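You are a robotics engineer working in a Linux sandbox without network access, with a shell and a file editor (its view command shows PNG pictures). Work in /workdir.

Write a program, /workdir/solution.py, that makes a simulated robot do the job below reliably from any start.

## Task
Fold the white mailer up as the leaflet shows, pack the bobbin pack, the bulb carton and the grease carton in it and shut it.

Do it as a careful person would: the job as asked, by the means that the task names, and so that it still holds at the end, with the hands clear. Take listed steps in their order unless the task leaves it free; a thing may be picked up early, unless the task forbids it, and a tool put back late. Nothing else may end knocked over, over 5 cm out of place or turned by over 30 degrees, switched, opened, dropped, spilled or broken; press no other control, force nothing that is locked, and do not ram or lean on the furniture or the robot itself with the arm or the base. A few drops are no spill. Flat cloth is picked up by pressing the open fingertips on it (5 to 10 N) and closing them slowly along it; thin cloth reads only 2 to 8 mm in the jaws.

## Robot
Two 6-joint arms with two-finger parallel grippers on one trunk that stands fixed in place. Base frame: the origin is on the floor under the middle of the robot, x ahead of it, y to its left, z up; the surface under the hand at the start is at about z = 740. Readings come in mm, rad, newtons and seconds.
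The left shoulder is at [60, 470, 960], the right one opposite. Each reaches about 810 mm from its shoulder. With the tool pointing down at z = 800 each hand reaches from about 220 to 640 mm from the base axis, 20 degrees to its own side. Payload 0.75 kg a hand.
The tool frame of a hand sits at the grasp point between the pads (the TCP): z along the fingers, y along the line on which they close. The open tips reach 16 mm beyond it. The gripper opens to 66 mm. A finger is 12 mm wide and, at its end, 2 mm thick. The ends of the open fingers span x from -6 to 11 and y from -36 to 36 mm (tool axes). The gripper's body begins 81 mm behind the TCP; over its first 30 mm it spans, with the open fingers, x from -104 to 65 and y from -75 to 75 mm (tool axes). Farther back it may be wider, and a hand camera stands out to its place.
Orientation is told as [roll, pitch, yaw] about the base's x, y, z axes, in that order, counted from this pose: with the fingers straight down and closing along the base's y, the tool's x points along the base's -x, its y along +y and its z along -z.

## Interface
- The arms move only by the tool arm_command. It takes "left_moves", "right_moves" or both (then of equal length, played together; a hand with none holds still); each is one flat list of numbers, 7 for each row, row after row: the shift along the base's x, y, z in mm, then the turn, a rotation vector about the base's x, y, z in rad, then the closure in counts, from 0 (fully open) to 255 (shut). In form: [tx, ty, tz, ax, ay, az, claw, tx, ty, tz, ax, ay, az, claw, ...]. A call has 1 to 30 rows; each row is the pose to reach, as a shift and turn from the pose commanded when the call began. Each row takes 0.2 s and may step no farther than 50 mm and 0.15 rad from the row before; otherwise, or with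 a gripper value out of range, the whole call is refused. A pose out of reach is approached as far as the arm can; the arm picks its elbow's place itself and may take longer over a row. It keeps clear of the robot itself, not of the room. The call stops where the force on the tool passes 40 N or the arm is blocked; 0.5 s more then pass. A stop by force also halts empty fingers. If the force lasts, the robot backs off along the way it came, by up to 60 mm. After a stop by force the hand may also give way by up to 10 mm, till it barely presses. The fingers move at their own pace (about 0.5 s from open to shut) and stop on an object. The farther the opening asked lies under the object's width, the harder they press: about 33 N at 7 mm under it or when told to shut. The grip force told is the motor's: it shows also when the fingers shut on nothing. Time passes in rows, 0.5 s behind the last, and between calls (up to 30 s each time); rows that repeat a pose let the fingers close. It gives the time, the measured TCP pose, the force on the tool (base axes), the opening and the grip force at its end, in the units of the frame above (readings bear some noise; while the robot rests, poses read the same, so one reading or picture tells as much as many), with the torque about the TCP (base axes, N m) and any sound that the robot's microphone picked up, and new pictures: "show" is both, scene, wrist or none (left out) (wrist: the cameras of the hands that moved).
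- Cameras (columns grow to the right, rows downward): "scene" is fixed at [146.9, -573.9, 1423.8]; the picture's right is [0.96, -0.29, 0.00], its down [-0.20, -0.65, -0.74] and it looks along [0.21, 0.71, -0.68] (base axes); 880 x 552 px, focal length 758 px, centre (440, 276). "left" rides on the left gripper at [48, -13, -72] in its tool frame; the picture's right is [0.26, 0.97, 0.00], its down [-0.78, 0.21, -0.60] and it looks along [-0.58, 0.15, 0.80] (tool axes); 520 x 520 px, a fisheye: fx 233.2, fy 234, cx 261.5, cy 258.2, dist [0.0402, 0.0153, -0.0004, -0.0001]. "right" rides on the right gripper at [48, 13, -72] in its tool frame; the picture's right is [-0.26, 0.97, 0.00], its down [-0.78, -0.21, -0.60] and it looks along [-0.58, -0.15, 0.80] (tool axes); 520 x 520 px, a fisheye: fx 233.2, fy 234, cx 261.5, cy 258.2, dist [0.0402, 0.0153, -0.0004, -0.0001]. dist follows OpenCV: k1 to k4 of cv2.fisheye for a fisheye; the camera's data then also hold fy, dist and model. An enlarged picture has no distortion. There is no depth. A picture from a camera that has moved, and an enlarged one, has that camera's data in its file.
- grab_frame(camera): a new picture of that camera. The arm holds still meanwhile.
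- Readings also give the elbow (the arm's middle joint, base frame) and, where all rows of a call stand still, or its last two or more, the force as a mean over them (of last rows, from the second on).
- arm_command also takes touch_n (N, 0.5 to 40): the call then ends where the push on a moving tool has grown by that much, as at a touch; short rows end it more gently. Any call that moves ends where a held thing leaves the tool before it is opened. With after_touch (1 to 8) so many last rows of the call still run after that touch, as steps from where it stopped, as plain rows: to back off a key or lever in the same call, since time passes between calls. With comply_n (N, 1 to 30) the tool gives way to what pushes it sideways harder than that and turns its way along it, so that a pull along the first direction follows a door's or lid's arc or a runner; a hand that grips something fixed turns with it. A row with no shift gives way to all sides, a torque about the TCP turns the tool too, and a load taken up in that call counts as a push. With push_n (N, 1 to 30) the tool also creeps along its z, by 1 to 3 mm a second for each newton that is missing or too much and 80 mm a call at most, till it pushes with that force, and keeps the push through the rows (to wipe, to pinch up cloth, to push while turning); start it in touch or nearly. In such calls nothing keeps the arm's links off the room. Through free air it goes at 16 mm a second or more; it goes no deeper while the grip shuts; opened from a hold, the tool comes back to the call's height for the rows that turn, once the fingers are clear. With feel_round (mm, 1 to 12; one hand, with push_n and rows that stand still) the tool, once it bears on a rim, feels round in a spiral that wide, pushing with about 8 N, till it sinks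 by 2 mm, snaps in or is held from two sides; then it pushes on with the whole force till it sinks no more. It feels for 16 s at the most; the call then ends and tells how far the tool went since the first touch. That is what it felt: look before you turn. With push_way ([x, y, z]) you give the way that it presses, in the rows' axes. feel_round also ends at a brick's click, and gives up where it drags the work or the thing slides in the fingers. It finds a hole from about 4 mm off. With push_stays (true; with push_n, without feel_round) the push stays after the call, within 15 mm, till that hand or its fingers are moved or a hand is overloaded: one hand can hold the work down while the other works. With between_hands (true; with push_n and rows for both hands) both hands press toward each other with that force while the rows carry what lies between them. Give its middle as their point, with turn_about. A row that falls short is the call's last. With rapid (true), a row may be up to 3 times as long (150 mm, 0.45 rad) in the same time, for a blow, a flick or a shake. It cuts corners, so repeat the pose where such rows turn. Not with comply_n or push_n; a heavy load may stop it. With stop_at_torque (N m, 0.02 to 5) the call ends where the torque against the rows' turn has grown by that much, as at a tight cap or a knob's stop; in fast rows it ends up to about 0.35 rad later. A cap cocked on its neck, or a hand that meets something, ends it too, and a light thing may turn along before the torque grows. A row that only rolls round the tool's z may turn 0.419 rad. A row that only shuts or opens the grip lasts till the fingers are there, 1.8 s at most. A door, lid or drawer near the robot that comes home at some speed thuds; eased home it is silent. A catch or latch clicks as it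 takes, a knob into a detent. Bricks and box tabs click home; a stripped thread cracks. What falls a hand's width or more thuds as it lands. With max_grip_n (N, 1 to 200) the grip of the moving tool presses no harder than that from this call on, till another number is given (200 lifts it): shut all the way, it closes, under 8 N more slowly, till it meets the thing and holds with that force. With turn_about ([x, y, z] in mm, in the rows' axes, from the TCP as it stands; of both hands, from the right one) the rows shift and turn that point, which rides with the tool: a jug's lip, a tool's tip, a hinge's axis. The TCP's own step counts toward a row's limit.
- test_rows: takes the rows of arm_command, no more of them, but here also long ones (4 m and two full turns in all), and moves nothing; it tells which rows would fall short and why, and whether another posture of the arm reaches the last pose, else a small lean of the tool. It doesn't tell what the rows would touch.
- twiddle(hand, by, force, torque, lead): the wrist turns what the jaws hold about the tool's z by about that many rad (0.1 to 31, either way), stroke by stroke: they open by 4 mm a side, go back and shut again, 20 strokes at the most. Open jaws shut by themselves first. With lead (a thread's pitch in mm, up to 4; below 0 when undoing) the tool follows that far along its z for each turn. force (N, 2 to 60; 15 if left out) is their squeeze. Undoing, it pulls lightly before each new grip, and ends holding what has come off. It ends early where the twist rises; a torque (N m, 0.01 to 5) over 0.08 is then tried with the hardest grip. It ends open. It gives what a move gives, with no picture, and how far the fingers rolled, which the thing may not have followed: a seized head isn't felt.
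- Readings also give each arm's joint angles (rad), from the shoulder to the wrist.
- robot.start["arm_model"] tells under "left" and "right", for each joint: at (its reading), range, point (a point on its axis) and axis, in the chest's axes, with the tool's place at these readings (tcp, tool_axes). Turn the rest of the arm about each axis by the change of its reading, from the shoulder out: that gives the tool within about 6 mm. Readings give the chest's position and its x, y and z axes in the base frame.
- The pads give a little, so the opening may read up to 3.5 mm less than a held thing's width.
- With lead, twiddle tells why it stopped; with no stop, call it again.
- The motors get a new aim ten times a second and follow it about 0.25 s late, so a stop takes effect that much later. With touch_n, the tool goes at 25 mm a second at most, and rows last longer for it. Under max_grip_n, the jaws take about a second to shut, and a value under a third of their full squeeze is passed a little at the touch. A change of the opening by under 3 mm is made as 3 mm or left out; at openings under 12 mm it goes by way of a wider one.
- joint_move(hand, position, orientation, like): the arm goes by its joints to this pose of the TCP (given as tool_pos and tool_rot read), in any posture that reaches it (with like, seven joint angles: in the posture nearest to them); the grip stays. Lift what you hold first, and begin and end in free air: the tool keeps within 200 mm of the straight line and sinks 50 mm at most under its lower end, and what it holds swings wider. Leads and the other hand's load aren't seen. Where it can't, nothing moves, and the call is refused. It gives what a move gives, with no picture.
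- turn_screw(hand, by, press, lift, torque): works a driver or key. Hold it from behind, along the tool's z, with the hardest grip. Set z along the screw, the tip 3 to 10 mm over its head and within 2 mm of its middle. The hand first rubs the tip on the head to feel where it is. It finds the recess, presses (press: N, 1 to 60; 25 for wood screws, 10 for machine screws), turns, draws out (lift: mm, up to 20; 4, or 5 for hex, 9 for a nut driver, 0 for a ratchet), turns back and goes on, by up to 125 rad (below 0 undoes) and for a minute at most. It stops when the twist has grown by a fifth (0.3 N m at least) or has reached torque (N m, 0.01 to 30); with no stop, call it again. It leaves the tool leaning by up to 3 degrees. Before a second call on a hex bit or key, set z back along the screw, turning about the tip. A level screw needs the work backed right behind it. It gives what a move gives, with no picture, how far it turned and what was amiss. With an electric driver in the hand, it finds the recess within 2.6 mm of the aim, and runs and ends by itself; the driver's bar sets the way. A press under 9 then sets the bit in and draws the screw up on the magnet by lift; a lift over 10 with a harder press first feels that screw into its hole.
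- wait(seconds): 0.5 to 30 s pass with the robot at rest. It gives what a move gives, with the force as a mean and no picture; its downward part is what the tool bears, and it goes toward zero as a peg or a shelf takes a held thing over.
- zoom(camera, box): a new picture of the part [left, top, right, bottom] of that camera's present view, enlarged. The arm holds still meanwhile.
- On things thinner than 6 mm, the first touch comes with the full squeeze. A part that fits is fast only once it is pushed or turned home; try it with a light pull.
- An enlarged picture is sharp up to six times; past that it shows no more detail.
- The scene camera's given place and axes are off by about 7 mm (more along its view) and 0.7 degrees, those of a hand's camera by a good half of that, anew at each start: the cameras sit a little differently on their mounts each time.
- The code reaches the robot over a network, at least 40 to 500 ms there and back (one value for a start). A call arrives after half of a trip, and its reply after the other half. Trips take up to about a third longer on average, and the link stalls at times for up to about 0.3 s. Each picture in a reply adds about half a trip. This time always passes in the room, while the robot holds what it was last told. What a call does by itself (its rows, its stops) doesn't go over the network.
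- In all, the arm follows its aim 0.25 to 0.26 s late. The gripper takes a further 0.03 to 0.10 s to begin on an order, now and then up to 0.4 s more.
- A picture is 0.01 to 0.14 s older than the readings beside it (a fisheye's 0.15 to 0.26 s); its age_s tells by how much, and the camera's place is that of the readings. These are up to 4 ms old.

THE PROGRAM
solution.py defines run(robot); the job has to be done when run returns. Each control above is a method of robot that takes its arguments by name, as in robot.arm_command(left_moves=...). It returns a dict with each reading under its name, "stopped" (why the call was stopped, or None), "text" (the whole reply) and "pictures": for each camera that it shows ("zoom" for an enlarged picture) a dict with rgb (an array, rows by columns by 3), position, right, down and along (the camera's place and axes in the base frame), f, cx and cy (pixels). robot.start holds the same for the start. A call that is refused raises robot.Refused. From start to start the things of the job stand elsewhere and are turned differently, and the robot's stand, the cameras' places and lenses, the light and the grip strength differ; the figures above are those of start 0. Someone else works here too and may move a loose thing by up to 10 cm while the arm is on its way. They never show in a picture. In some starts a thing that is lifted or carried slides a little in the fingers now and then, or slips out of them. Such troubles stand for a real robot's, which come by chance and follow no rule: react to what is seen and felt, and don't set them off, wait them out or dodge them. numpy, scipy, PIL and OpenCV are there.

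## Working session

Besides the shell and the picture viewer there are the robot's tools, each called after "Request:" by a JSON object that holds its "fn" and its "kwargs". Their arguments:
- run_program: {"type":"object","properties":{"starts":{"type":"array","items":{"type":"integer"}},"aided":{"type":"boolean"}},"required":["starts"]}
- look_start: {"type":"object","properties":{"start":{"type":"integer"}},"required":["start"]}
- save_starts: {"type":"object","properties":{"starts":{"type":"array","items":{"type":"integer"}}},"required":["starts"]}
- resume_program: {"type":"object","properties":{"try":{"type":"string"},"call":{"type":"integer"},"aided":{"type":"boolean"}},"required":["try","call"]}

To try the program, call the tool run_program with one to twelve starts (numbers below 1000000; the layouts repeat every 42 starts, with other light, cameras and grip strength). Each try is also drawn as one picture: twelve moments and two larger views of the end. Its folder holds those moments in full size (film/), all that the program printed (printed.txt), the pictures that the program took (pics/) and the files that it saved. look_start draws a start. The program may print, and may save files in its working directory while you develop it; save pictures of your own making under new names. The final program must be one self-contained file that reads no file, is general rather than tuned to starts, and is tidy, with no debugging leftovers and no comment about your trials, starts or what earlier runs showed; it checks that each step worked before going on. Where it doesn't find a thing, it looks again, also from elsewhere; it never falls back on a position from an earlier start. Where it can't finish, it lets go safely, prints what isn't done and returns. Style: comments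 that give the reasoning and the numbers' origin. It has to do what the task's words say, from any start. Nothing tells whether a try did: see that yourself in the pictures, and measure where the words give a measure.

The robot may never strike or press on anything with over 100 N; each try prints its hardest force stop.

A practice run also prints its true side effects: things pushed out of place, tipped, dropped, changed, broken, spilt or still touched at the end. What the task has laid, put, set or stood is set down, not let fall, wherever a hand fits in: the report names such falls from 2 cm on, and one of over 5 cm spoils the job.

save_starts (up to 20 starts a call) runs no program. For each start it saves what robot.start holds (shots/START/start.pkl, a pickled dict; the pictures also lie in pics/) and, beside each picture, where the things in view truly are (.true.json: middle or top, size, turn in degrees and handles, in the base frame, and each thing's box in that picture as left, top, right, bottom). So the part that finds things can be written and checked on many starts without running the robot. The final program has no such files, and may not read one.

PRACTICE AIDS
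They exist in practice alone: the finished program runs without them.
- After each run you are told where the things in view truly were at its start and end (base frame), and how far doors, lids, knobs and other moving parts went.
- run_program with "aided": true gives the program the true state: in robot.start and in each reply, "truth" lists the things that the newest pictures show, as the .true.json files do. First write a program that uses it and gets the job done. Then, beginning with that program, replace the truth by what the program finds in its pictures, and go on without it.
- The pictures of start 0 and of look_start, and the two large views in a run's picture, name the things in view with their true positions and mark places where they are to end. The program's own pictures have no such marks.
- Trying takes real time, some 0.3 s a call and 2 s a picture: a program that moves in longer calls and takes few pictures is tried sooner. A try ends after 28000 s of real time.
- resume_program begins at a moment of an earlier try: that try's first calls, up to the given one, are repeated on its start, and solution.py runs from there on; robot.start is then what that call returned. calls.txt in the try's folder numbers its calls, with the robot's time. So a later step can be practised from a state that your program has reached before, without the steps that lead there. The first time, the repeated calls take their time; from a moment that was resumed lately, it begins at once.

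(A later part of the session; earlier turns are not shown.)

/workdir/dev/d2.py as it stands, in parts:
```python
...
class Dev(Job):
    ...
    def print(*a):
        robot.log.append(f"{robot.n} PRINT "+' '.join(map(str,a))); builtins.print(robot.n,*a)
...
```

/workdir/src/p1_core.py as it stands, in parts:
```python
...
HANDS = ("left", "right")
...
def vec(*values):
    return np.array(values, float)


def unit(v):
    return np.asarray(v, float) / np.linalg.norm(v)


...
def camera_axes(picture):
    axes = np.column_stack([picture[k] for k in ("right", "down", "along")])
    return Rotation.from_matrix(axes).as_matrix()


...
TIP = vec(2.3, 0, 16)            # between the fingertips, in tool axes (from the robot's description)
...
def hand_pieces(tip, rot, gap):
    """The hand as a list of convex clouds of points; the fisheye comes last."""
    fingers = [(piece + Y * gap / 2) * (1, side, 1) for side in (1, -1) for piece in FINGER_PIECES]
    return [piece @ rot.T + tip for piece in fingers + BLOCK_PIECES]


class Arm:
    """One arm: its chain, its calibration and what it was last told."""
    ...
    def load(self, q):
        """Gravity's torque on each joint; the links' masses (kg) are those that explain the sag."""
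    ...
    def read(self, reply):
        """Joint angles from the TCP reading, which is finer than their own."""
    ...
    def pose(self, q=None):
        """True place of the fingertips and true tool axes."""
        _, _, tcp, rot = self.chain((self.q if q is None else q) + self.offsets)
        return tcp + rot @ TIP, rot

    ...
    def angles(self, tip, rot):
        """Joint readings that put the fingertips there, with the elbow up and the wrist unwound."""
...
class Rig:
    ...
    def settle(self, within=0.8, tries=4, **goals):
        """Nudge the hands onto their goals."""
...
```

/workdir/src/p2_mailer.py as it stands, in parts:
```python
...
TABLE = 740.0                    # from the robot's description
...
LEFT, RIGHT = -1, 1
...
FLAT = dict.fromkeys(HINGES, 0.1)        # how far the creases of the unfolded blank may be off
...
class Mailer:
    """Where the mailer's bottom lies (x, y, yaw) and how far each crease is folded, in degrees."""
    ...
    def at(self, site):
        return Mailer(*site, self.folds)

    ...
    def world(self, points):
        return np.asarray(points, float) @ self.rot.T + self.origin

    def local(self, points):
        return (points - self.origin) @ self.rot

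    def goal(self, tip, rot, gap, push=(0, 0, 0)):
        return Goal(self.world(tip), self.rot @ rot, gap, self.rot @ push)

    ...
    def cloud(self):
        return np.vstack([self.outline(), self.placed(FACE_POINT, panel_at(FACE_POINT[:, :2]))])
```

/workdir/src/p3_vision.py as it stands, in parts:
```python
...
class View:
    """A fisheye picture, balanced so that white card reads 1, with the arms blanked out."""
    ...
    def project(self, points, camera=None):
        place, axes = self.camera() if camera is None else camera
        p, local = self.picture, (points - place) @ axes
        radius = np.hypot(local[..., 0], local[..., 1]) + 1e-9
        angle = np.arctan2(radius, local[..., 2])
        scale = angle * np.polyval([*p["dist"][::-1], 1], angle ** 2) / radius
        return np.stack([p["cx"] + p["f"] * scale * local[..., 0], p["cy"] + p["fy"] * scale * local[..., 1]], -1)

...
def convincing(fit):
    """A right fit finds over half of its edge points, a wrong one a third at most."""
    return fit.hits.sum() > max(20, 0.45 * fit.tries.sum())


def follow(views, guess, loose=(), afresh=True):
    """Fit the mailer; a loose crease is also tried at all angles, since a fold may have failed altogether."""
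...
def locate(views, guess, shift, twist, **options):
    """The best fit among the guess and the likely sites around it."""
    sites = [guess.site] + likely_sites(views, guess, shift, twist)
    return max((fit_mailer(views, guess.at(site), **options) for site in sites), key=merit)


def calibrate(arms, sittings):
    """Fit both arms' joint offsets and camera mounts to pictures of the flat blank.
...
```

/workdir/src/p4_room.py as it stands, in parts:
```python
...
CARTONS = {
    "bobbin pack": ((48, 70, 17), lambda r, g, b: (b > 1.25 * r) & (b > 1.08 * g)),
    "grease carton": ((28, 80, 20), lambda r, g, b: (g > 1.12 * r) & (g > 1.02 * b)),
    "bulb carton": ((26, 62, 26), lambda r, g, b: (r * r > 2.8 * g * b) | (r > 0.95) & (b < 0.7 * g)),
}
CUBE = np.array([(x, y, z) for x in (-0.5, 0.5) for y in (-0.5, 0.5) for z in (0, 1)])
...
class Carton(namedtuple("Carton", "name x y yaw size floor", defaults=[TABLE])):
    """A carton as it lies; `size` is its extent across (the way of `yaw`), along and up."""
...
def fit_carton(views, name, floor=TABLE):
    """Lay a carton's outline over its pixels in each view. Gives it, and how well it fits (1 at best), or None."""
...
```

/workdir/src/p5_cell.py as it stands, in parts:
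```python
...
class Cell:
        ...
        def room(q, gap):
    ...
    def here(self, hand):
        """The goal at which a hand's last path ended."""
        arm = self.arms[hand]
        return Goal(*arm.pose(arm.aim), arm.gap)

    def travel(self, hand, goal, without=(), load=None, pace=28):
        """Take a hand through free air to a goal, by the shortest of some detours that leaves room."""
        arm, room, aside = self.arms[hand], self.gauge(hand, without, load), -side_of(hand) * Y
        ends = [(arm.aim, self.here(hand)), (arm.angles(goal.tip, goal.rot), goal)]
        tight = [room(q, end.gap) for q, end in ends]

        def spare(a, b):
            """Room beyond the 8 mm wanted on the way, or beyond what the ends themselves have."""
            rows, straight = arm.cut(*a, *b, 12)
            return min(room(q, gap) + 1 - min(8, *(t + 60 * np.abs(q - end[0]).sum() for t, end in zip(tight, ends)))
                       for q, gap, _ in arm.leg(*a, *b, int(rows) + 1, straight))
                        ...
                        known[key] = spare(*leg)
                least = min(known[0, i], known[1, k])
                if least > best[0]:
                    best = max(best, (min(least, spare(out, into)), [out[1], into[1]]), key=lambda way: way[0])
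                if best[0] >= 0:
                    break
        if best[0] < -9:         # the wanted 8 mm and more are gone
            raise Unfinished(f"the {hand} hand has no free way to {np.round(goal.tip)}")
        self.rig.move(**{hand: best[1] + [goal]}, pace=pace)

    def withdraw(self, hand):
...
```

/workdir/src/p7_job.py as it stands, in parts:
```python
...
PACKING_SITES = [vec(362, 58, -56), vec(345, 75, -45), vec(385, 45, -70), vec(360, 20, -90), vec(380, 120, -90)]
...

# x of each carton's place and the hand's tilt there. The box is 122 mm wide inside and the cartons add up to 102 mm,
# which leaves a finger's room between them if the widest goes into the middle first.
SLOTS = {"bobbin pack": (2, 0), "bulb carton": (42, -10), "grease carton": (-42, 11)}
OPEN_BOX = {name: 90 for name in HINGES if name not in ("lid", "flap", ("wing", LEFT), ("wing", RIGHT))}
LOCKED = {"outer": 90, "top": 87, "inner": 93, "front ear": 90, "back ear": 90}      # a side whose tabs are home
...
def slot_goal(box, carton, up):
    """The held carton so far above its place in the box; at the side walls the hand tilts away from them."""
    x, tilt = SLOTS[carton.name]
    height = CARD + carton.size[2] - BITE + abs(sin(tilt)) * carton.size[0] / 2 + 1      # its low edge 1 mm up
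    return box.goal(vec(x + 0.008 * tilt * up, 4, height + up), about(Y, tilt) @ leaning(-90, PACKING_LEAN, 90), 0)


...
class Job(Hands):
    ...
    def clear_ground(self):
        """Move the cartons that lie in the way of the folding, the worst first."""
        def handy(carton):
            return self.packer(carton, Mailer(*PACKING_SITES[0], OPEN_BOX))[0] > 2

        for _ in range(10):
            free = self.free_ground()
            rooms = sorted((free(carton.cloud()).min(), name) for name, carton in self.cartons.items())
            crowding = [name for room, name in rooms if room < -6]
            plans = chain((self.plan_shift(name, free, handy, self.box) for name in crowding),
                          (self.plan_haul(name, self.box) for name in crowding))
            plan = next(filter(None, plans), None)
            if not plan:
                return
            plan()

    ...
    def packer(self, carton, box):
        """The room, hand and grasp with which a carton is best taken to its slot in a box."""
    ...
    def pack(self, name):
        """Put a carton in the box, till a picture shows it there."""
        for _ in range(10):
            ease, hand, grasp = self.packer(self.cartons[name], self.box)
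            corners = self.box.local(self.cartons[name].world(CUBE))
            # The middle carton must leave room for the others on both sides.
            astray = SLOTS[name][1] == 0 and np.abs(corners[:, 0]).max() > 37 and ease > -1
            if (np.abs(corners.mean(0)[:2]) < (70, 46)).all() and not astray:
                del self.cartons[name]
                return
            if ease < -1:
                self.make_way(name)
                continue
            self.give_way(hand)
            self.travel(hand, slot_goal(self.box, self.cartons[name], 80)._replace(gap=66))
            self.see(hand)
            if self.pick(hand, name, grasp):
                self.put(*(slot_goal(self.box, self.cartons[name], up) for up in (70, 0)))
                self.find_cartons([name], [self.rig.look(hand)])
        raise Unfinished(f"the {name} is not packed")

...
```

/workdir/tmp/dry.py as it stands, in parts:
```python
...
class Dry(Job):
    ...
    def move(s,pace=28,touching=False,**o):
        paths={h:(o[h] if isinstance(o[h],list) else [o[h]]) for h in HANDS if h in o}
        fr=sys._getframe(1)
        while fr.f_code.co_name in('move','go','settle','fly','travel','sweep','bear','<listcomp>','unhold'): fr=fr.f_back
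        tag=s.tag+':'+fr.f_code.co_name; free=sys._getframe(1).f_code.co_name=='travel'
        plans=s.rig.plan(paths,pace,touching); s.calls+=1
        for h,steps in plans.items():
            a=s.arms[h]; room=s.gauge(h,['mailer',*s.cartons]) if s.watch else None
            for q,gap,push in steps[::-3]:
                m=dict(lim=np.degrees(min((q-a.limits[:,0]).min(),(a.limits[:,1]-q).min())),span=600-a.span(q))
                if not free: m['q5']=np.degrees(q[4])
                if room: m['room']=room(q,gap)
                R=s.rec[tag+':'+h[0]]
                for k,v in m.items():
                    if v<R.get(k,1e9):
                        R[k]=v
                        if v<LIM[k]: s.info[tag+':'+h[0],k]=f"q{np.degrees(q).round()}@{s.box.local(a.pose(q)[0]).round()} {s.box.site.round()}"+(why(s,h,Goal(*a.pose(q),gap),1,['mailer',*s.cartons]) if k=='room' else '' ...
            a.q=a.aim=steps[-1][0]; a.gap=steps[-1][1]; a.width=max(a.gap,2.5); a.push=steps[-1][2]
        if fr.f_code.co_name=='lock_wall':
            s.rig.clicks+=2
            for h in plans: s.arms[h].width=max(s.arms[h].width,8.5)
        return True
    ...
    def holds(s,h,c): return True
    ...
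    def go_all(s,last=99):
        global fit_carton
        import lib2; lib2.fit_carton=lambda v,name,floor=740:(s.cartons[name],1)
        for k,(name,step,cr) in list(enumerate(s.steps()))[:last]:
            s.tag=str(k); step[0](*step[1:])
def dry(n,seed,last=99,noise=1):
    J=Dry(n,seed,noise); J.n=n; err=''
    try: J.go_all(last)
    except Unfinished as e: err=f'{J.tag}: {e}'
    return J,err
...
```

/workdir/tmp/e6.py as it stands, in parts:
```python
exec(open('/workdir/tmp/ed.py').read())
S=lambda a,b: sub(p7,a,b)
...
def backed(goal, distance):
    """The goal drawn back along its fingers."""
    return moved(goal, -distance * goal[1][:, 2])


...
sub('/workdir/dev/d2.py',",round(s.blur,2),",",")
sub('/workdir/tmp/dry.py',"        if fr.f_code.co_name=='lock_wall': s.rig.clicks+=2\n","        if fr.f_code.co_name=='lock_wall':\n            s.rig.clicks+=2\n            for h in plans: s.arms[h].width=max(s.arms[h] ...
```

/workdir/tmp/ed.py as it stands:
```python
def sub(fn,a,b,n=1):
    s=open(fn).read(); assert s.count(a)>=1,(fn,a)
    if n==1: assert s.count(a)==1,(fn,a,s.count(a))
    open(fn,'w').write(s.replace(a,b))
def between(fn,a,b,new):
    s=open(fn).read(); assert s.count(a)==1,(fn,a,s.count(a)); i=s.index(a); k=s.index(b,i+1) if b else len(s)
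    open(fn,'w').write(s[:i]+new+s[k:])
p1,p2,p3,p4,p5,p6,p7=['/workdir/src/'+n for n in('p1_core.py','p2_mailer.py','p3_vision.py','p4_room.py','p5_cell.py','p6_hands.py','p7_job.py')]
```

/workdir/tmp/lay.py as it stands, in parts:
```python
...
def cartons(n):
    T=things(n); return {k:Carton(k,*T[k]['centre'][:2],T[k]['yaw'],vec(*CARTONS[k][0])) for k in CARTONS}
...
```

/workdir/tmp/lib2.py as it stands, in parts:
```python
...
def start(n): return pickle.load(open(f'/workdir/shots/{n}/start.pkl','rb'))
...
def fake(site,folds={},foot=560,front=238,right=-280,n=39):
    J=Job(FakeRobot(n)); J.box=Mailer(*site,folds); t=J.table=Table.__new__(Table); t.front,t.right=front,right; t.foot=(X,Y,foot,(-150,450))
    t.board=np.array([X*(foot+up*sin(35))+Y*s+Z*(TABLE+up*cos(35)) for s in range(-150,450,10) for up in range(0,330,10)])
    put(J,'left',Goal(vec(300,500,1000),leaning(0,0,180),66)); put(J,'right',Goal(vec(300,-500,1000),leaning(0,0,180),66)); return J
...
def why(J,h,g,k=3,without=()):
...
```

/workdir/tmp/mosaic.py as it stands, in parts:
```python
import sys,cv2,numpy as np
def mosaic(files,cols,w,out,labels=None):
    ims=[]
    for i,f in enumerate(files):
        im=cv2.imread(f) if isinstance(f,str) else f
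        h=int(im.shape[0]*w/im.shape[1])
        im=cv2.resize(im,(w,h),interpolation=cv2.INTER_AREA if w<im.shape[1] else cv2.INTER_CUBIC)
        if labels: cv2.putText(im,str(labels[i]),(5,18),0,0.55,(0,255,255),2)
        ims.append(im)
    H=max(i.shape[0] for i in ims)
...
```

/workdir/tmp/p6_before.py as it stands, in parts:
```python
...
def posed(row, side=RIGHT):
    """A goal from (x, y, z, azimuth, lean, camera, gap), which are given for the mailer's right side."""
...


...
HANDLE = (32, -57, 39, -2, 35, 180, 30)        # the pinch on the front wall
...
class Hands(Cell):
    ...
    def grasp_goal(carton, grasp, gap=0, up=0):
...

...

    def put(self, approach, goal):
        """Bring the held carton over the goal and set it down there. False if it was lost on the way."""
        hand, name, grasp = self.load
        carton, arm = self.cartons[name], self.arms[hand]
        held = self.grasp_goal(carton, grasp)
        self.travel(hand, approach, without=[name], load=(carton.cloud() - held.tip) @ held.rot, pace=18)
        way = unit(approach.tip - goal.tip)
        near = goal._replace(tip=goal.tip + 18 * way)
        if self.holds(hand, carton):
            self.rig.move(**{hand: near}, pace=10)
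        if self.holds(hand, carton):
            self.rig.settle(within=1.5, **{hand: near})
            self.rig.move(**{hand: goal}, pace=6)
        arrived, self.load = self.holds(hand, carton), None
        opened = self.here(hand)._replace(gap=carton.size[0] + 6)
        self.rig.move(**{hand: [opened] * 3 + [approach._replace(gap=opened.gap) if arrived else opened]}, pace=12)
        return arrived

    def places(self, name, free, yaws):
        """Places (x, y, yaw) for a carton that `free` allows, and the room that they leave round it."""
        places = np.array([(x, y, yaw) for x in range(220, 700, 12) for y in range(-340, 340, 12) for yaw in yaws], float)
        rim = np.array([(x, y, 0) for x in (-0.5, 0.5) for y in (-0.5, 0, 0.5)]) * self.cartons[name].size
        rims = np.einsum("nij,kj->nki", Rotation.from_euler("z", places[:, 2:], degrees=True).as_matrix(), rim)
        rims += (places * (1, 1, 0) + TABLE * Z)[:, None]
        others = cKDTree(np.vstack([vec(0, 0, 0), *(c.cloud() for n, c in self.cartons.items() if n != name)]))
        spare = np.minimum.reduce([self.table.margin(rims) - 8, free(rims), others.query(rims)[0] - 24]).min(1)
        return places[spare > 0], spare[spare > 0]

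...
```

View /workdir/tmp/m.png

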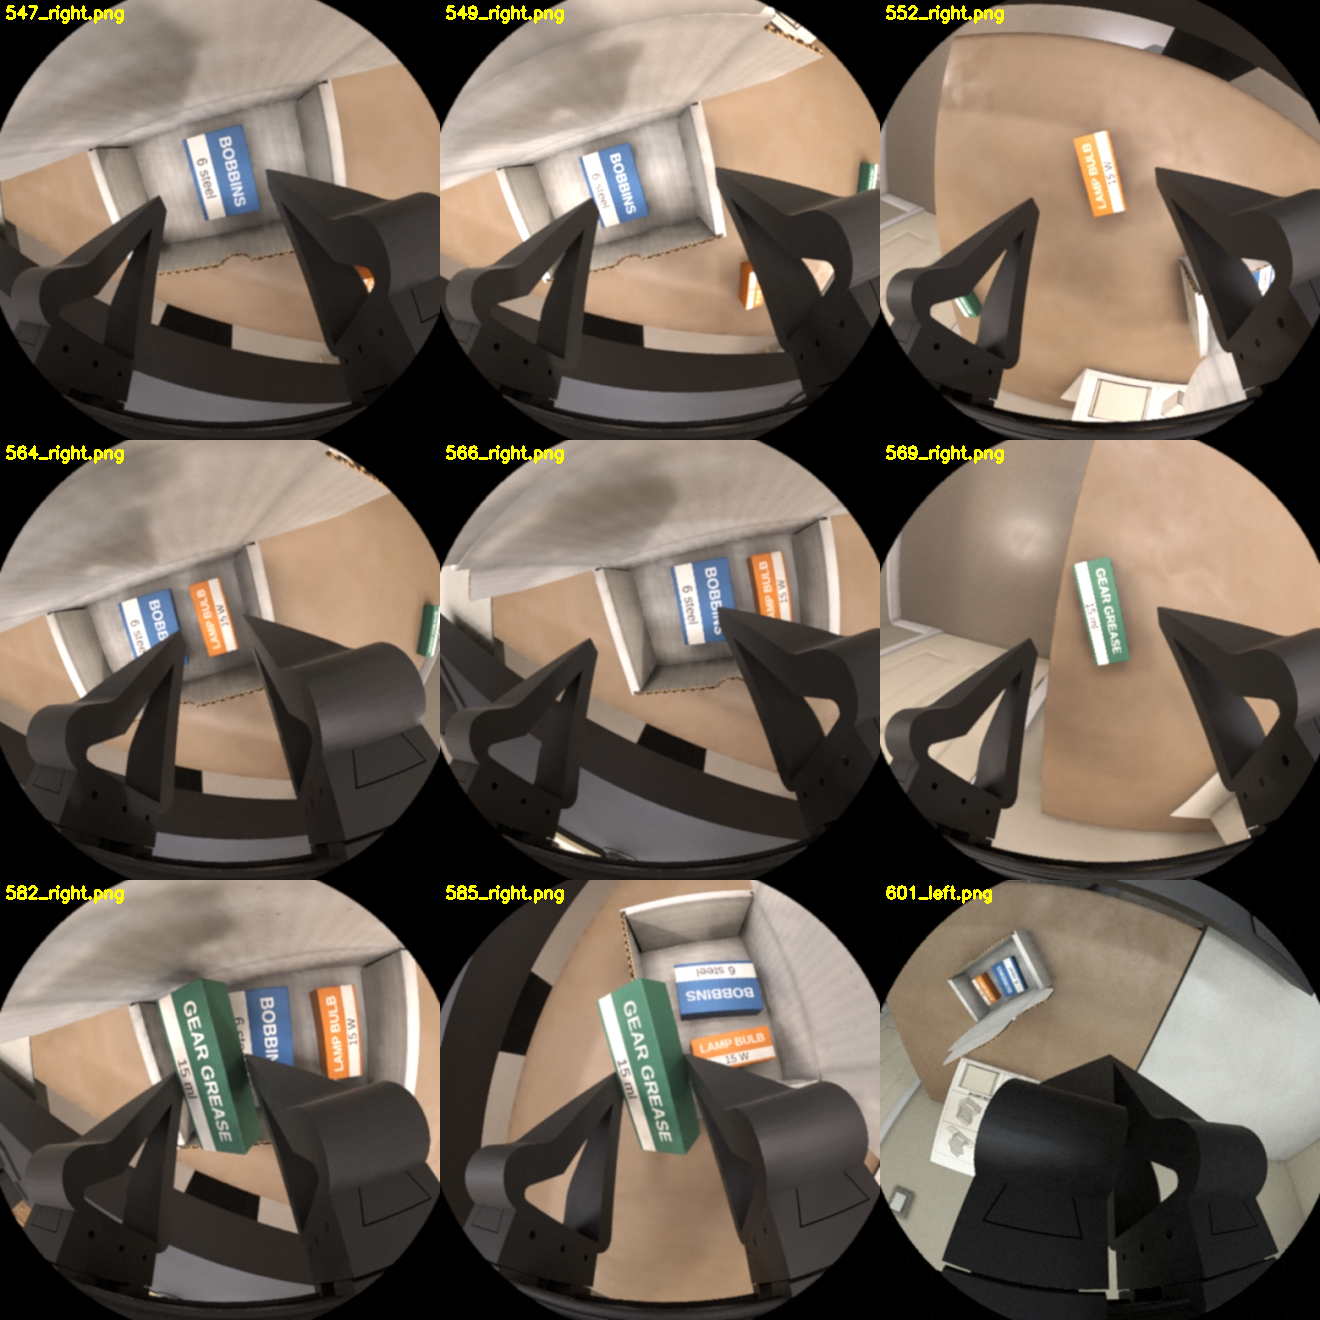

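```bash
cd /workdir && ls shots/34 | head -3; cat tmp/lib2.py | head -60; sed -n 1,75p src/p3_vision.py; grep -n "^def " src/p3_vision.py
```

```text
pics
start.pkl
import sys,glob,json,pickle,time
sys.path.insert(0,'/workdir/tmp')
for _f in sorted(glob.glob('/workdir/src/p[0-9]_*.py')): exec(compile(open(_f).read(),_f,'exec'))
from mosaic import mosaic
np.set_printoptions(precision=1, suppress=True, linewidth=170)
def start(n): return pickle.load(open(f'/workdir/shots/{n}/start.pkl','rb'))
def things(n): return {t['name']:t for k in('scene','left','right') for t in json.load(open(f'/workdir/shots/{n}/pics/000_{k}.true.json'))['things']}
def dots(im,uv,col,sc=1,r=1):
    for u in uv:
        if np.isfinite(u).all() and np.abs(u).max()<5000: cv2.circle(im,(int((u[0]+.5)*sc*16-8),int((u[1]+.5)*sc*16-8)),r*16,col,-1,cv2.LINE_AA,4)
def overlay(v,m,sc=1,cam=None):
    im=(v.rgb[:,:,::-1]*230).clip(0,255).astype('u1'); im[v.open==0,0]|=96; im=cv2.resize(im,None,fx=sc,fy=sc)
    cam=cam or v.camera(); E=seen_edges(v,cam,m); f,s,k=find_edges(v,cam,E,2); u=v.project(E.point,cam); dots(im,u[f],(0,200,0),sc); dots(im,u[~f],(0,0,255),sc); return im
def load_views(fn):
    st,D=pickle.load(open(fn,'rb')); arms={h:Arm(h,st) for h in HANDS}; V=[]
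    for h,pic,S,truth in D:
        for n,s in S.items(): arms[n].q,arms[n].width=s[:2]
        v=View(pic,arms[h],arms.values()); v.truth={t['name']:t for t in truth}; v.lag=S[h][2]; V.append(v)
    return st,arms,V
def tsite(T): t=T['white mailer']; return Mailer(*t['centre'][:2],t['yaw'])
def start_views(n):
    st=start(n); arms={h:Arm(h,st) for h in HANDS}; c=pickle.load(open('/workdir/tmp/startcal.pkl','rb'))[n]
    for h in HANDS: arms[h].offsets,arms[h].mount=c[0][h]
    return arms,[View(st['pictures'][h],arms[h],arms.values()) for h in HANDS],Mailer(*c[1])

import os
def calibrated(fn,arms,V):
    c=f'/workdir/runs/{fn}/cal.pkl'
    if not os.path.exists(c):
        m=tsite(V[0].truth); M=[locate([v],m,24,6,loose=FLAT,wobble=3).matches[0] for v in V]; m,rms=calibrate(arms,[(m,M)]); pickle.dump(({h:(a.offsets,a.mount) for h,a in arms.items()},m.site),open(c,'wb'))
    d,s=pickle.load(open(c,'rb'))
    for h in HANDS: arms[h].offsets,arms[h].mount=d[h]
    return Mailer(*s)
class FakeRobot:
    def __init__(s,n=39): s.start=start(n)
def fake(site,folds={},foot=560,front=238,right=-280,n=39):
    J=Job(FakeRobot(n)); J.box=Mailer(*site,folds); t=J.table=Table.__new__(Table); t.front,t.right=front,right; t.foot=(X,Y,foot,(-150,450))
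    t.board=np.array([X*(foot+up*sin(35))+Y*s+Z*(TABLE+up*cos(35)) for s in range(-150,450,10) for up in range(0,330,10)])
    put(J,'left',Goal(vec(300,500,1000),leaning(0,0,180),66)); put(J,'right',Goal(vec(300,-500,1000),leaning(0,0,180),66)); return J
def put(J,h,g):
    if not isinstance(g,Goal): g=J.box.goal(*g)
    a=J.arms[h]; a.q=a.aim=a.angles(g.tip,g.rot); a.width=a.gap=g.gap
def why(J,h,g,k=3,without=()):
    if not isinstance(g,Goal): g=J.box.goal(*g)
    a=J.arms[h]; o=J.arms[hand_of(-side_of(h))]
    try: q=a.angles(g.tip,g.rot)
    except Unfinished as e: return 'UNREACHABLE'
    names=['f+']*4+['f-']*4+['rail','d405','motor','eye']; P=hand_pieces(0,np.eye(3),g.gap); L=np.concatenate([[n]*len(p) for n,p in zip(names,P)]+[['arm']*8]); own=np.vstack(P)
    W=np.vstack([own@g.rot.T+g.tip,a.links(q)[12:]]); need=np.r_[np.clip(-.13*own[:,2]-1,0,14),[55]*8]; dep=np.r_[-own[:,2],[300]*8]; out=[]
    C={str(n):J.box.placed(FACE_POINT[m],np.full(m.sum(),i)) for i,n in enumerate(NAMES) for m in[panel_at(FACE_POINT[:,:2])==i] if m.any() and 'mailer' not in without}; C['leaf']=J.table.board; C.update({n:c.cloud() for n,c in J.cartons.items() if n not in without})
    D={n:cKDTree(c).query(W)[0] for n,c in C.items()}; D['table']=W[:,2]-TABLE+4; s=W[:,::2]-SLAB; D['slab']=np.linalg.norm(s.clip(0),axis=1)+s.max(1).clip(None,0)
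    D['other']=cKDTree(np.vstack(hand_pieces(*o.pose(),o.width)+[BALL+p for p in o.links(o.q)])).query(W)[0]-12
    for n,d in D.items():
        v=np.where(dep>14,d-need,99); i=v.argmin(); out.append((v[i],f"{L[i]}@{dep[i]:.0f}-{n}"))
    out+=[((REACH+10-a.span(q))/2,'span'),(60*(q[4]-.25),'q5'),(60*min((q-a.limits[:,0]).min(),(a.limits[:,1]-q).min()),'limit')]
    return ' | '.join(f"{n}:{v:.0f}" for v,n in sorted(out)[:k]).replace("'","").replace(', ',',')
def climb(f,x,step,n=250,seed=0):
    r=np.random.default_rng(seed); x=np.array(x,float); b=f(x); step=np.array(step,float)
    for i in range(n):
        y=x+step*r.normal(size=len(x))*(r.random(len(x))<.6)*(1-.85*i/n); v=f(y)


# ---------------------------------------------------------------- seeing

class View:
    """A fisheye picture, balanced so that white card reads 1, with the arms blanked out."""

    def __init__(self, picture, arm, arms):
        self.picture, self.arm, self.q = picture, arm, arm.q.copy()
        rgb = cv2.GaussianBlur(picture["rgb"].astype(np.float32), (0, 0), 0.7)
        unclipped = rgb[rgb.max(2) < 250]        # the brightest of these, in blue, are white card
        self.white = np.median(unclipped[unclipped[:, 2] >= np.percentile(unclipped[:, 2], 97)], axis=0)
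        # A camera's tint stays while its exposure wanders; once it is known, no card need be in the picture.
        self.rgb = rgb / (self.white if arm.white is None else arm.white * max(self.white[2] / arm.white[2], 0.88))
        red, green, blue = np.moveaxis(self.rgb, 2, 0)
        # Shading hides the card's edges in brightness, but not in colour: table and cut edges are tan.
        self.tan, self.green = red - blue, green.copy()
        self.hue = self.tan / (red + blue + 0.02)      # card 0 to 0.05, table 0.13 to 0.2
        self.tone = np.dstack([np.log(green + 0.05), 1.3 * np.log((red + 0.05) / (blue + 0.05))])
        self.open = np.zeros(red.shape, np.uint8)
        cv2.circle(self.open, (260, 260), 258, 1, -1)        # the fisheye's round field
        place, axes = self.camera()
        for other in arms:
            pieces = hand_pieces(*other.pose(), other.width)
            if other is arm:
                pieces = pieces[:-len(BLOCKS)]
            else:
                pieces += [BALL + point for point in other.links(other.q)]
            for piece in pieces:
                piece = piece[(piece - place) @ axes[:, 2] > 5]
                if len(piece):
                    cv2.fillConvexPoly(self.open, cv2.convexHull(self.project(piece).astype(np.int32)), 0)
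        self.open = cv2.erode(self.open, np.ones((7, 7), np.uint8), borderValue=0)
        white = (self.hue < 0.07) & (green > 0.35)
        self.kind = (white * 1.0 - (self.hue > 0.1)).astype(np.float32) * self.open    # card 1, table -1

    def camera(self):
        return self.arm.camera(self.q)

    def project(self, points, camera=None):
        place, axes = self.camera() if camera is None else camera
        p, local = self.picture, (points - place) @ axes
        radius = np.hypot(local[..., 0], local[..., 1]) + 1e-9
        angle = np.arctan2(radius, local[..., 2])
        scale = angle * np.polyval([*p["dist"][::-1], 1], angle ** 2) / radius
        return np.stack([p["cx"] + p["f"] * scale * local[..., 0], p["cy"] + p["fy"] * scale * local[..., 1]], -1)

    def on_plane(self, pixel, height):
        """The point at that height which a pixel shows."""
        p, (place, axes) = self.picture, self.camera()
        flat = (pixel - (p["cx"], p["cy"])) / (p["f"], p["fy"])
        angle = radius = np.linalg.norm(flat) + 1e-9
        for _ in range(6):
            angle = radius / np.polyval([*p["dist"][::-1], 1], angle ** 2)
        ray = axes @ (*flat * np.sin(angle) / radius, np.cos(angle))
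        return place + ray * (height - place[2]) / min(ray[2], -0.01)


def sample(image, pixels):
    """Values at a 2-D array of pixel places; nothing beyond the border."""
    return cv2.remap(image, pixels.astype(np.float32), None, cv2.INTER_LINEAR)


def dot(a, b):
    return (a * b).sum(-1)


# Edge points: their panels, their places, the way across them away from the card, how wide the cut card's tan flutes
# look beyond them, whether they are the whole mailer's silhouette, and whether they lie on the table.
Edges = namedtuple("Edges", "panel point across band alone lying")


def seen_edges(view, camera, mailer, everywhere=False):
    """The mailer's edges that should show in a view."""
    rots, shifts = mailer.frames()
59:def sample(image, pixels):
64:def dot(a, b):
73:def seen_edges(view, camera, mailer, everywhere=False):
107:def find_edges(view, camera, edges, reach):
142:def fit_mailer(views, guess, loose=(), wobble=0.3, reaches=(14, 10, 7, 5, 3, 2, 2)):
186:def merit(fit):
191:def convincing(fit):
196:def follow(views, guess, loose=(), afresh=True):
229:def likely_sites(views, guess, shift, twist, count=4):
250:def locate(views, guess, shift, twist, **options):
256:def calibrate(arms, sittings):
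```

```bash
cd /workdir && cat > tmp/t60.py <<'EOF'
from lib2 import *
from PIL import Image
def view_raw(run,f,n,width=66):
    d=f'/workdir/runs/{run}/'; st=start(n); h=f.split('_')[-1]
    a=Arm(h,st); p=json.load(open(d+'pics/'+f+'.json')); p['rgb']=np.array(Image.open(d+'pics/'+f+'.png').convert('RGB')); p['position']=vec(*p['position'])
    rot=camera_axes(p)@a.lens[1].T; tcp=p['position']-rot@a.lens[0]; a.q=a.angles(tcp+rot@TIP,rot); a.width=width
    return p,a
if __name__=='__main__':
    run='102_start34'; d=f'/workdir/runs/{run}/pics/'
    # calibrate the right arm on the flat blank's pictures
    st=start(34); arms={h:Arm(h,st) for h in HANDS}; V=[]
    for f in '153 155 159 162 164 168 171'.split():
        p,a=view_raw(run,f+'_right',34); arms['right'].q=a.q; V.append(View(p,arms['right'],[arms['right']]))
    m=max((locate([v],Mailer(315,115,-88),36,12,loose=FLAT,wobble=3) for v in V[:3]),key=merit).mailer; m=Mailer(*m.site)
    M=[x for v in V for x in locate([v],m,36,6,loose=FLAT,wobble=3).matches]
    box,blur,S=calibrate(arms,[(m,M)]); print(box.site,blur); A=arms['right']; A.offsets,A.mount=S[1][:6],S[1][6:]; A.white=np.median([v.white for v in V],axis=0)
    B=Mailer(*PACKING_SITES[0],{**OPEN_BOX,'lid':0}); out=[]; keep=[]
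    for f,w in (('547',54),('549',66),('564',32),('566',66),('582',34),('585',34)):
        p,a=view_raw(run,f+'_right',34); A.q=a.q; A.width=w; v=View(p,A,[A]); fit=follow([v],B,{}); 
        if convincing(fit): B=fit.mailer
        s=f'{f} {B.site} tip {B.local(A.pose()[0])}'; im=p['rgb'][:,:,::-1].copy(); keep.append((v,B))
        for n in CARTONS:
            r=fit_carton([v],n)
            if r: s+=f' | {n[:3]} {B.local(vec(r[0].x,r[0].y,TABLE))[:2]} {r[0].yaw-B.site[2]:.0f} {r[1]:.2f}'; cv2.polylines(im,[cv2.convexHull(v.project(r[0].world(CUBE)).astype(np.int32))],True,(255,0,255))
        print(s); out.append(im)
    mosaic(out[2:5],3,520,'tmp/m.png')
    pickle.dump((A.offsets,A.mount,A.white,B.site),open('tmp/cal34.pkl','wb'))
EOF
timeout 300 python3 tmp/t60.py
```

```text
[320.6 112.7 -86.4] 0.5959445191433378
547 [366.9  59.6 -56.2] tip [ 4.9  4.4 82.1] | bob [6.2 4.9] 180 0.88
549 [368.3  59.8 -56.3] tip [ 36.3   5.  102.5] | bob [5.4 3.9] 181 0.87 | gre [381.6 -58.6] 124 0.07 | bul [ 134.3 -159.7] 174 0.34
564 [367.9  59.6 -56.6] tip [41.1  6.5 94.4] | bob [-7.8 25.1] 101 0.76 | gre [376.  -81.1] 172 0.62 | bul [42.1  7.5] 188 0.74
566 [367.7  60.9 -56.1] tip [-31.9   4.7  95.7] | bob [-7.  17.7] 98 0.72 | bul [39.8 24.4] 191 0.66
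582 [366.1  61.7 -56.4] tip [-28.3   0.5  77.4] | bob [12. 27.] 175 0.71 | gre [-41.4  18.5] 177 0.97 | bul [50.4 10. ] 180 0.74
585 [366.4  63.8 -55.2] tip [ 63.1 -58.7  75.6] | bob [-5.2  4.1] 173 0.88 | gre [ 63.3 -59.6] 81 0.98 | bul [44.4  0.7] 164 0.71
```

View /workdir/tmp/m.png

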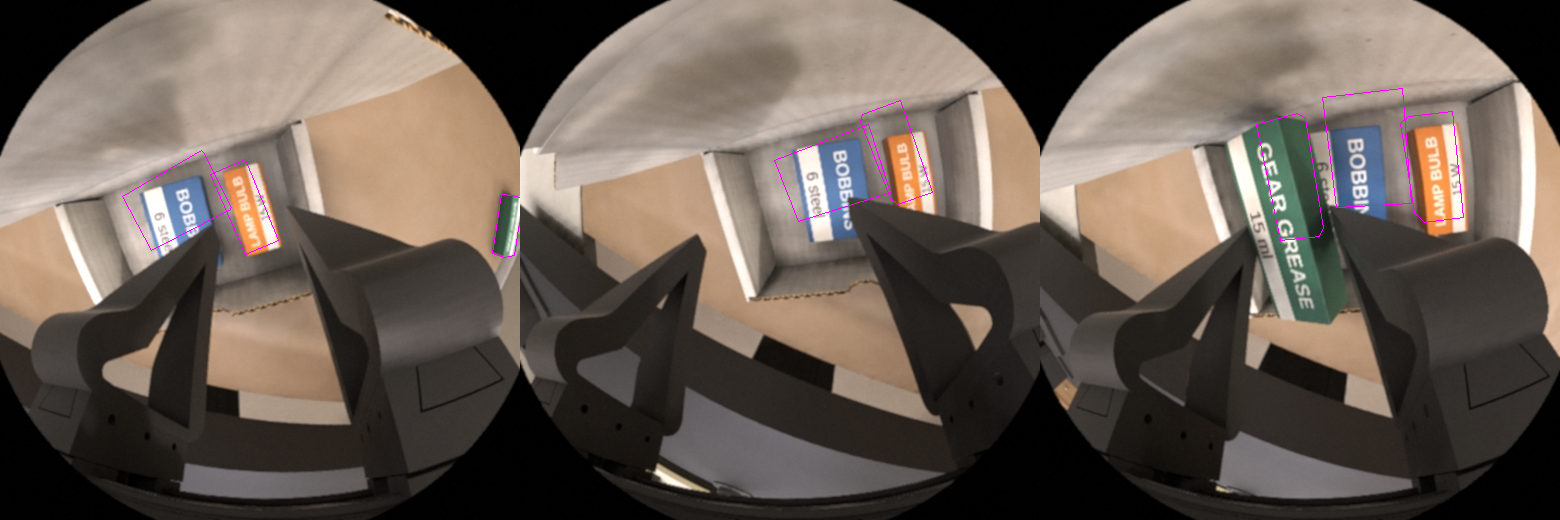

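```bash
cd /workdir && cat > tmp/e7.py <<'EOF'
exec(open('/workdir/tmp/ed.py').read())
sub(p5,'''        """Take a hand through free air to a goal, by the shortest of some detours that leaves room."""
''','''        """Take a hand through free air, by the shortest of some detours that leaves room. False if a grip is lost."""
''')
sub(p5,'''        self.rig.move(**{hand: best[1] + [goal]}, pace=pace)
''','''        return self.rig.move(**{hand: best[1] + [goal]}, pace=pace)
''')
between(p6,'    def put(self, approach, goal):','    def places(','''    def put(self, approach, goal):
        """Bring the held carton over the goal and set it down there. False if it was lost or turned on the way."""
        hand, name, grasp = self.load
        carton, arm = self.cartons[name], self.arms[hand]
        held = self.grasp_goal(carton, grasp)
        bring = partial(self.travel, hand, approach, without=[name], load=(carton.cloud() - held.tip) @ held.rot, pace=18)
        if not bring():          # a slip has cut the move short
            bring()
        near = goal._replace(tip=goal.tip + 18 * unit(approach.tip - goal.tip))
        if arm.width > 10:       # however it has slid, what is still in the jaws is taken down before they open
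            self.rig.move(**{hand: near}, pace=10)
            self.rig.settle(within=1.5, **{hand: near})
        if arm.width > 10:
            self.rig.move(**{hand: goal}, pace=6)
        arrived, self.load = self.holds(hand, carton), None
        # Open wider than the diagonal, by which a carton that has rolled would wedge and come up again.
        opened = self.here(hand)._replace(gap=np.hypot(*carton.size[::2]) + 3)
        self.rig.move(**{hand: [opened] * 3 + [approach._replace(gap=min(66, carton.size[0] + 22))]}, pace=12)
        return arrived

''')
between(p7,"# x of each carton's place","OPEN_BOX =",'''# x of each carton's place and the hand's tilt there. The first two go to the sides, 10 mm clear of where the lid's
# wings come down (x = 72); that leaves the third 10 mm on either side, and what its fingers nudge moves outward.
SLOTS = {"bobbin pack": (-35, 10), "bulb carton": (45, -10), "grease carton": (10, 0)}
''')
between(p7,'''            corners = self.box.local(self.cartons[name].world(CUBE))''','''                del self.cartons[name]''','''            x, y, _ = self.box.local(self.cartons[name].world(0))
            # One that has fallen into another's place is taken up again, if the fingers have room for that.
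            astray = len(self.cartons) > 1 and abs(x - SLOTS[name][0]) > 16 and ease > -1
            if abs(x) < 70 and abs(y) < 46 and not astray:
''')
EOF
python3 tmp/e7.py; awk 'length>120{print FILENAME": "FNR": "length}' src/p*.py; grep -n "GRE:-5[0-9]\|BUL:5[0-9]" runs/101_start2[35]/log.txt | sed 's/front.*oR[0-9]*//' | cut -c1-200; grep " put " runs/101_start24/log.txt | tail -22 | sed 's/front.*iR[0-9]*//' | cut -c1-130
```

```text
src/p6_hands.py: 312: 122
runs/101_start23/log.txt:588:636 tuck l[-12.5  58.7  43.3] g0 F[ 5.  6. -6.] r[-12.1 -38.3  97.4] g39 F[-10.   6.  -0.] [-1.  1. -1.] t0  tR87 iR92 wR91 GRE:-50:4:13
runs/101_start23/log.txt:597:645 shut r[ -9.8 -51.2  76. ] g44 F[-2.  2.  5.] [-7.  2. -0.] t0  tR87 iR92 wR91 GRE:-53:5:13
runs/101_start25/log.txt:551:597 tuck l[-12.8  58.4  42.3] g0 F[-4.  0.  1.] r[ -9.7 -31.7  82.8] g29 F[-3. -1.  5.] [-2.  3.  0.] t0  tR87 iR92 wR91 BUL:50:6:16
runs/101_start25/log.txt:562:609 shut r[ -9.4 -52.5 110.2] g47 F[ 2.  1. -6.] [-6.  3.  0.] t0  tR87 iR92 wR91 BUL:53:6:16
72 put r[395.7  68.   24.8] g47 F[1. 0. 3.] [0. 0. 0.] t0 
73 put r[392.5  69.5  25.2] g47 F[ 4. -3. -0.] [0. 0. 0.] t0 
74 put r[392.8  69.4   8.3] g47 F[-3.  1.  4.] [0. 0. 0.] t0 
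75 put r[392.3  71.9  46.6] g54 F[ 2. -0. -6.] [0. 0. 0.] t0 
475 put r[ 49.8 -74.2 119.3] g47 F[  6. -12.  -0.] [-1.  0. -0.] t0 
476 put r[ 0.8  4.6 80.3] g47 F[  8. -14.   0.] [-1.  0. -0.] t0 
477 put r[ 2.2  3.1 30.1] g47 F[-2.  1.  4.] [-1.  0. -0.] t0  BOB:3:3:32
478 put r[ 2.1  4.7 10.5] g47 F[  7. -13.   3.] [-1.  0. -0.] t0  BOB:3:4:13
479 put r[ 2.   4.6 82.6] g54 F[ 1. -2. -3.] [-1.  0. -0.] t0 
489 put r[36.4  3.5 91.6] g25 F[  9. -12.   0.] [-1.  0. -0.] t0 
490 put r[39.3  3.7 40.1] g25 F[-2.  2.  3.] [-1.  0. -0.] t0  BUL:40:3:38
491 put r[41.9  4.2 22.3] g25 F[-2.  2.  3.] [-1.  0. -0.] t0  BUL:43:5:20
492 put r[37.8  5.2 93.6] g32 F[ 1. -0. -4.] [-3.  3. -0.] t0  BOB:-4:4:11 BUL:46:4:16
503 put r[ 60.1 -37.5 129.6] g27 F[-1.  1. -5.] [-3.  2. -1.] t0 
504 put r[-35.8   2.9  85.3] g27 F[  8. -13.   0.] [-3.  2. -1.] t0 
505 put r[-38.7   1.7  32. ] g27 F[ 4. -5.  4.] [-3.  2. -1.] t0  GRE:-35:2:33
506 put r[-41.9   6.1  35.1] g27 F[  6. -11.   1.] [-3.  2. -1.] t0  GRE:-38:6:36
507 put r[-40.4   2.7  32.1] g27 F[-8. 14. -4.] [-3.  2. -1.] t0  GRE:-37:3:33
508 put r[-41.    6.8  38.9] g27 F[-4.  7. -6.] [-3.  2. -1.] t0 
509 put r[-42.6   3.3  35.9] g27 F[-9. 12. -3.] [-3.  2. -1.] t0  GRE:-39:3:36
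510 put r[-41.1   4.9  19.6] g27 F[  7. -12.   4.] [-3.  2. -1.] t0  BOB:4:4:11 GRE:-38:5:20
511 put r[-36.9   3.   85. ] g34 F[-1. -1. -5.] [ 3. -3. -1.] t0  BUL:43:3:16 GRE:-44:3:13
```

```bash
cd /workdir && cat > tmp/e8.py <<'EOF'
exec(open('/workdir/tmp/ed.py').read())
sub(p6,'''        bring = partial(self.travel, hand, approach, without=[name], load=(carton.cloud() - held.tip) @ held.rot, pace=18)
''','''        bring = partial(self.travel, hand, approach, [name], (carton.cloud() - held.tip) @ held.rot, pace=18)
''')
sub(p7,'''        for _ in range(10):
            ease, hand, grasp = self.packer(self.cartons[name], self.box)
''','''        for attempt in range(10):
            ease, hand, grasp = self.packer(self.cartons[name], self.box)
''')
sub(p7,"astray = len(self.cartons) > 1 and abs(x - SLOTS[name][0]) > 16 and ease > -1","astray = len(self.cartons) > 1 and abs(x - SLOTS[name][0]) > 16 and ease > -1 and attempt < 4")
sub('/workdir/tmp/dry.py',"        if fr.f_code.co_name=='lock_wall':\n","        if s.load and s.arms[s.load[0]].gap==0: s.arms[s.load[0]].width=26\n        if fr.f_code.co_name=='lock_wall':\n")
EOF
python3 tmp/e8.py; awk 'length>120{print FILENAME": "FNR": "length}' src/p*.py; sed -n '/def pack(/,/is not packed/p' src/p7_job.py
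cat > tmp/t61.py <<'EOF'
from lib2 import *
# clearance of fingers to the box and the neighbours at the new slots
J=fake(PACKING_SITES[0],OPEN_BOX)
ends={'bobbin pack':-36.5,'bulb carton':47.5}
for name in SLOTS:
    c=Carton(name,0,0,0,vec(*CARTONS[name][0]))
    for up,gap in ((0,c.size[0]),(0,np.hypot(*c.size[::2])+3),(18,np.hypot(*c.size[::2])+7),(70,min(66,c.size[0]+22)),(80,66)):
        g=slot_goal(J.box,c,up)._replace(gap=gap); P=J.box.local(np.vstack([np.linspace(a,b,9) for p in hand_pieces(*g[:3])[:8] for a,b in zip(p,p[::-1])]))
        low=P[P[:,2]<56]; print(name,up,round(gap),'x range under rim',(low[:,0].min().round(1),low[:,0].max().round(1)) if len(low) else '', why(J,'right',g,2))
EOF
python3 tmp/t61.py; (timeout 500 python3 tmp/dry.py 34 28 3 > tmp/d1.txt &) ; timeout 500 python3 tmp/dry.py 38 7 12; sleep 5; cat tmp/d1.txt
```

```text
    def pack(self, name):
        """Put a carton in the box, till a picture shows it there."""
        for attempt in range(10):
            ease, hand, grasp = self.packer(self.cartons[name], self.box)
            x, y, _ = self.box.local(self.cartons[name].world(0))
            # One that has fallen into another's place is taken up again, if the fingers have room for that.
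            astray = len(self.cartons) > 1 and abs(x - SLOTS[name][0]) > 16 and ease > -1 and attempt < 4
            if abs(x) < 70 and abs(y) < 46 and not astray:
                del self.cartons[name]
                return
            if ease < -1:
                self.make_way(name)
                continue
            self.give_way(hand)
            self.travel(hand, slot_goal(self.box, self.cartons[name], 80)._replace(gap=66))
            self.see(hand)
            if self.pick(hand, name, grasp):
                self.put(*(slot_goal(self.box, self.cartons[name], up) for up in (70, 0)))
                self.find_cartons([name], [self.rig.look(hand)])
        raise Unfinished(f"the {name} is not packed")
bobbin pack 0 48 x range under rim (np.float64(-71.6), np.float64(22.8)) f-@43-(top,-1):3 | eye@88-lid:3
bobbin pack 0 54 x range under rim (np.float64(-73.6), np.float64(25.8)) f-@43-(top,-1):1 | f-@32-(inner,-1):2
bobbin pack 18 58 x range under rim (np.float64(-67.0), np.float64(16.8)) eye@88-lid:3 | f-@22-(inner,-1):7
bobbin pack 70 66 x range under rim  eye@88-flap:3 | eye@88-lid:18
bobbin pack 80 66 x range under rim  eye@88-flap:3 | span:19
bulb carton 0 26 x range under rim (np.float64(3.5), np.float64(68.7)) eye@88-lid:3 | f+@32-(inner,1):5
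bulb carton 0 40 x range under rim (np.float64(-3.3), np.float64(75.4)) f+@32-(inner,1):0 | f+@32-(top,1):1
bulb carton 18 44 x range under rim (np.float64(6.6), np.float64(69.9)) eye@88-lid:3 | eye@104-flap:6
bulb carton 70 48 x range under rim  eye@88-flap:3 | span:19
bulb carton 80 66 x range under rim  eye@88-flap:3 | span:18
grease carton 0 28 x range under rim (np.float64(-26.0), np.float64(46.0)) eye@88-lid:3 | f+@56-front:12
grease carton 0 37 x range under rim (np.float64(-30.7), np.float64(50.7)) eye@88-lid:3 | f-@56-front:12
grease carton 18 41 x range under rim (np.float64(-24.0), np.float64(44.0)) eye@88-lid:3 | eye@112-flap:8
grease carton 70 50 x range under rim  eye@88-flap:3 | span:21
grease carton 80 66 x range under rim  eye@88-flap:3 | span:20
38 322 76s 16: the lid panel stands at 83 degrees only | 1:put:r lim5 1:haul:l lim6 5:press_back_wall:l lim8 8:lock_wall:r room-7 9:lock_wall:l room-4 10:pick:r lim5 10:put:r lim2 11:pick:r lim6 12:pick:r lim5 12:put:r lim7 13:fold_wing:r lim6 16:tuck:l lim6
7 280 36s  | 5:press_back_wall:l lim8 8:lock_wall:r room-4 9:lock_wall:l room-10 13:fold_wing:r lim8 16:tuck:l lim3 16:tuck:l room-5
12 286 39s  | 5:press_back_wall:l lim10 8:lock_wall:r room-5 9:lock_wall:l room-8 11:pick:r lim7 11:put:r lim10 13:fold_wing:r lim5 16:tuck:l lim7 16:tuck:r room-4
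34 286 45s  | 1:put:r lim3 1:withdraw:r lim9 5:press_back_wall:l lim6 8:lock_wall:r room-6 9:lock_wall:l room-7 13:fold_wing:r lim6 16:tuck:l lim2
28 298 46s  | 1:pick:r lim6 1:put:r lim3 3:nip_front_wall:l room-4 5:press_back_wall:l lim9 7:ear:r lim7 8:lock_wall:r lim10 8:lock_wall:r room-7 9:lock_wall:l room-7 13:fold_wing:r lim6 16:tuck:l lim6
3 173 32s 9: the right hand has no free way to [311.  52. 816.] | 1:pick:r lim7 1:put:r lim2 1:haul:r lim9 1:put:l lim6 3:nip_front_wall:l lim9 5:press_back_wall:l lim7 8:lock_wall:r room-4
```

```bash
cd /workdir && sed -i 's/"bulb carton": (45, -10)/"bulb carton": (44, -10)/' src/p7_job.py && cat > tmp/t62.py <<'EOF'
import dry,traceback
from dry import *
J=Dry(3,3); J.n=3
try: J.go_all()
except Unfinished as e:
    traceback.print_exc(limit=-4)
    print(J.box.site,{n:(J.box.local(vec(c.x,c.y,740)),vec(c.x,c.y,c.yaw)) for n,c in J.cartons.items()},J.acts)
    for h in HANDS: print(h,J.at(h),np.degrees(J.arms[h].q),why(J,h,J.here(h)))
    g=J.box.goal(*backed(posed(HANDLE,RIGHT),45)); print(np.degrees(J.arms['right'].angles(*g[:2])),why(J,'right',g))
EOF
cd tmp && timeout 300 python3 t62.py
```

```text
[368.3 110.4 -89.4] {'bobbin pack': (array([223.8, 125.2,   0. ]), array([ 496., -112.,  135.])), 'grease carton': (array([245.7, -67. ,   0. ]), array([ 304., -136.,   90.])), 'bulb carton': (array([246.6,  17. ,   0. ]), array([ 388., -136.,    0.]))} ['1Sr-bob', '1Sr-gre', '1Hr-bul', '1Sl-bul']
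left [-270.   -35.3  190. ] [  7.4  -9.1 125.   14.3  65.    4.2] q5:53 | limit:56 | f+@-0-(back ear,-1):99
right [ 76. -18.  92.] [ 62.2  57.1  38.6  -6.7  84.6 -79.7] rail@110-flap:-6 | span:3 | limit:14
[ 60.   36.3  90.3  31.4  27.9 117.8] q5:14 | rail@90-(wing,1):23 | rail@90-lid:26Traceback (most recent call last):
  File "/workdir/src/p7_job.py", line 502, in side_wall
    self.grab(-side)
    ~~~~~~~~~^^^^^^^
  File "/workdir/src/p6_hands.py", line 219, in grab
    self.fly(hand, backed(opened, 45))
    ~~~~~~~~^^^^^^^^^^^^^^^^^^^^^^^^^^
  File "/workdir/src/p5_cell.py", line 124, in fly
    self.travel(hand, self.box.goal(*goal), **options)
    ~~~~~~~~~~~^^^^^^^^^^^^^^^^^^^^^^^^^^^^^^^^^^^^^^^
  File "/workdir/src/p5_cell.py", line 105, in travel
    raise Unfinished(f"the {hand} hand has no free way to {np.round(goal.tip)}")
lib2.Unfinished: the right hand has no free way to [311.  52. 816.]
```

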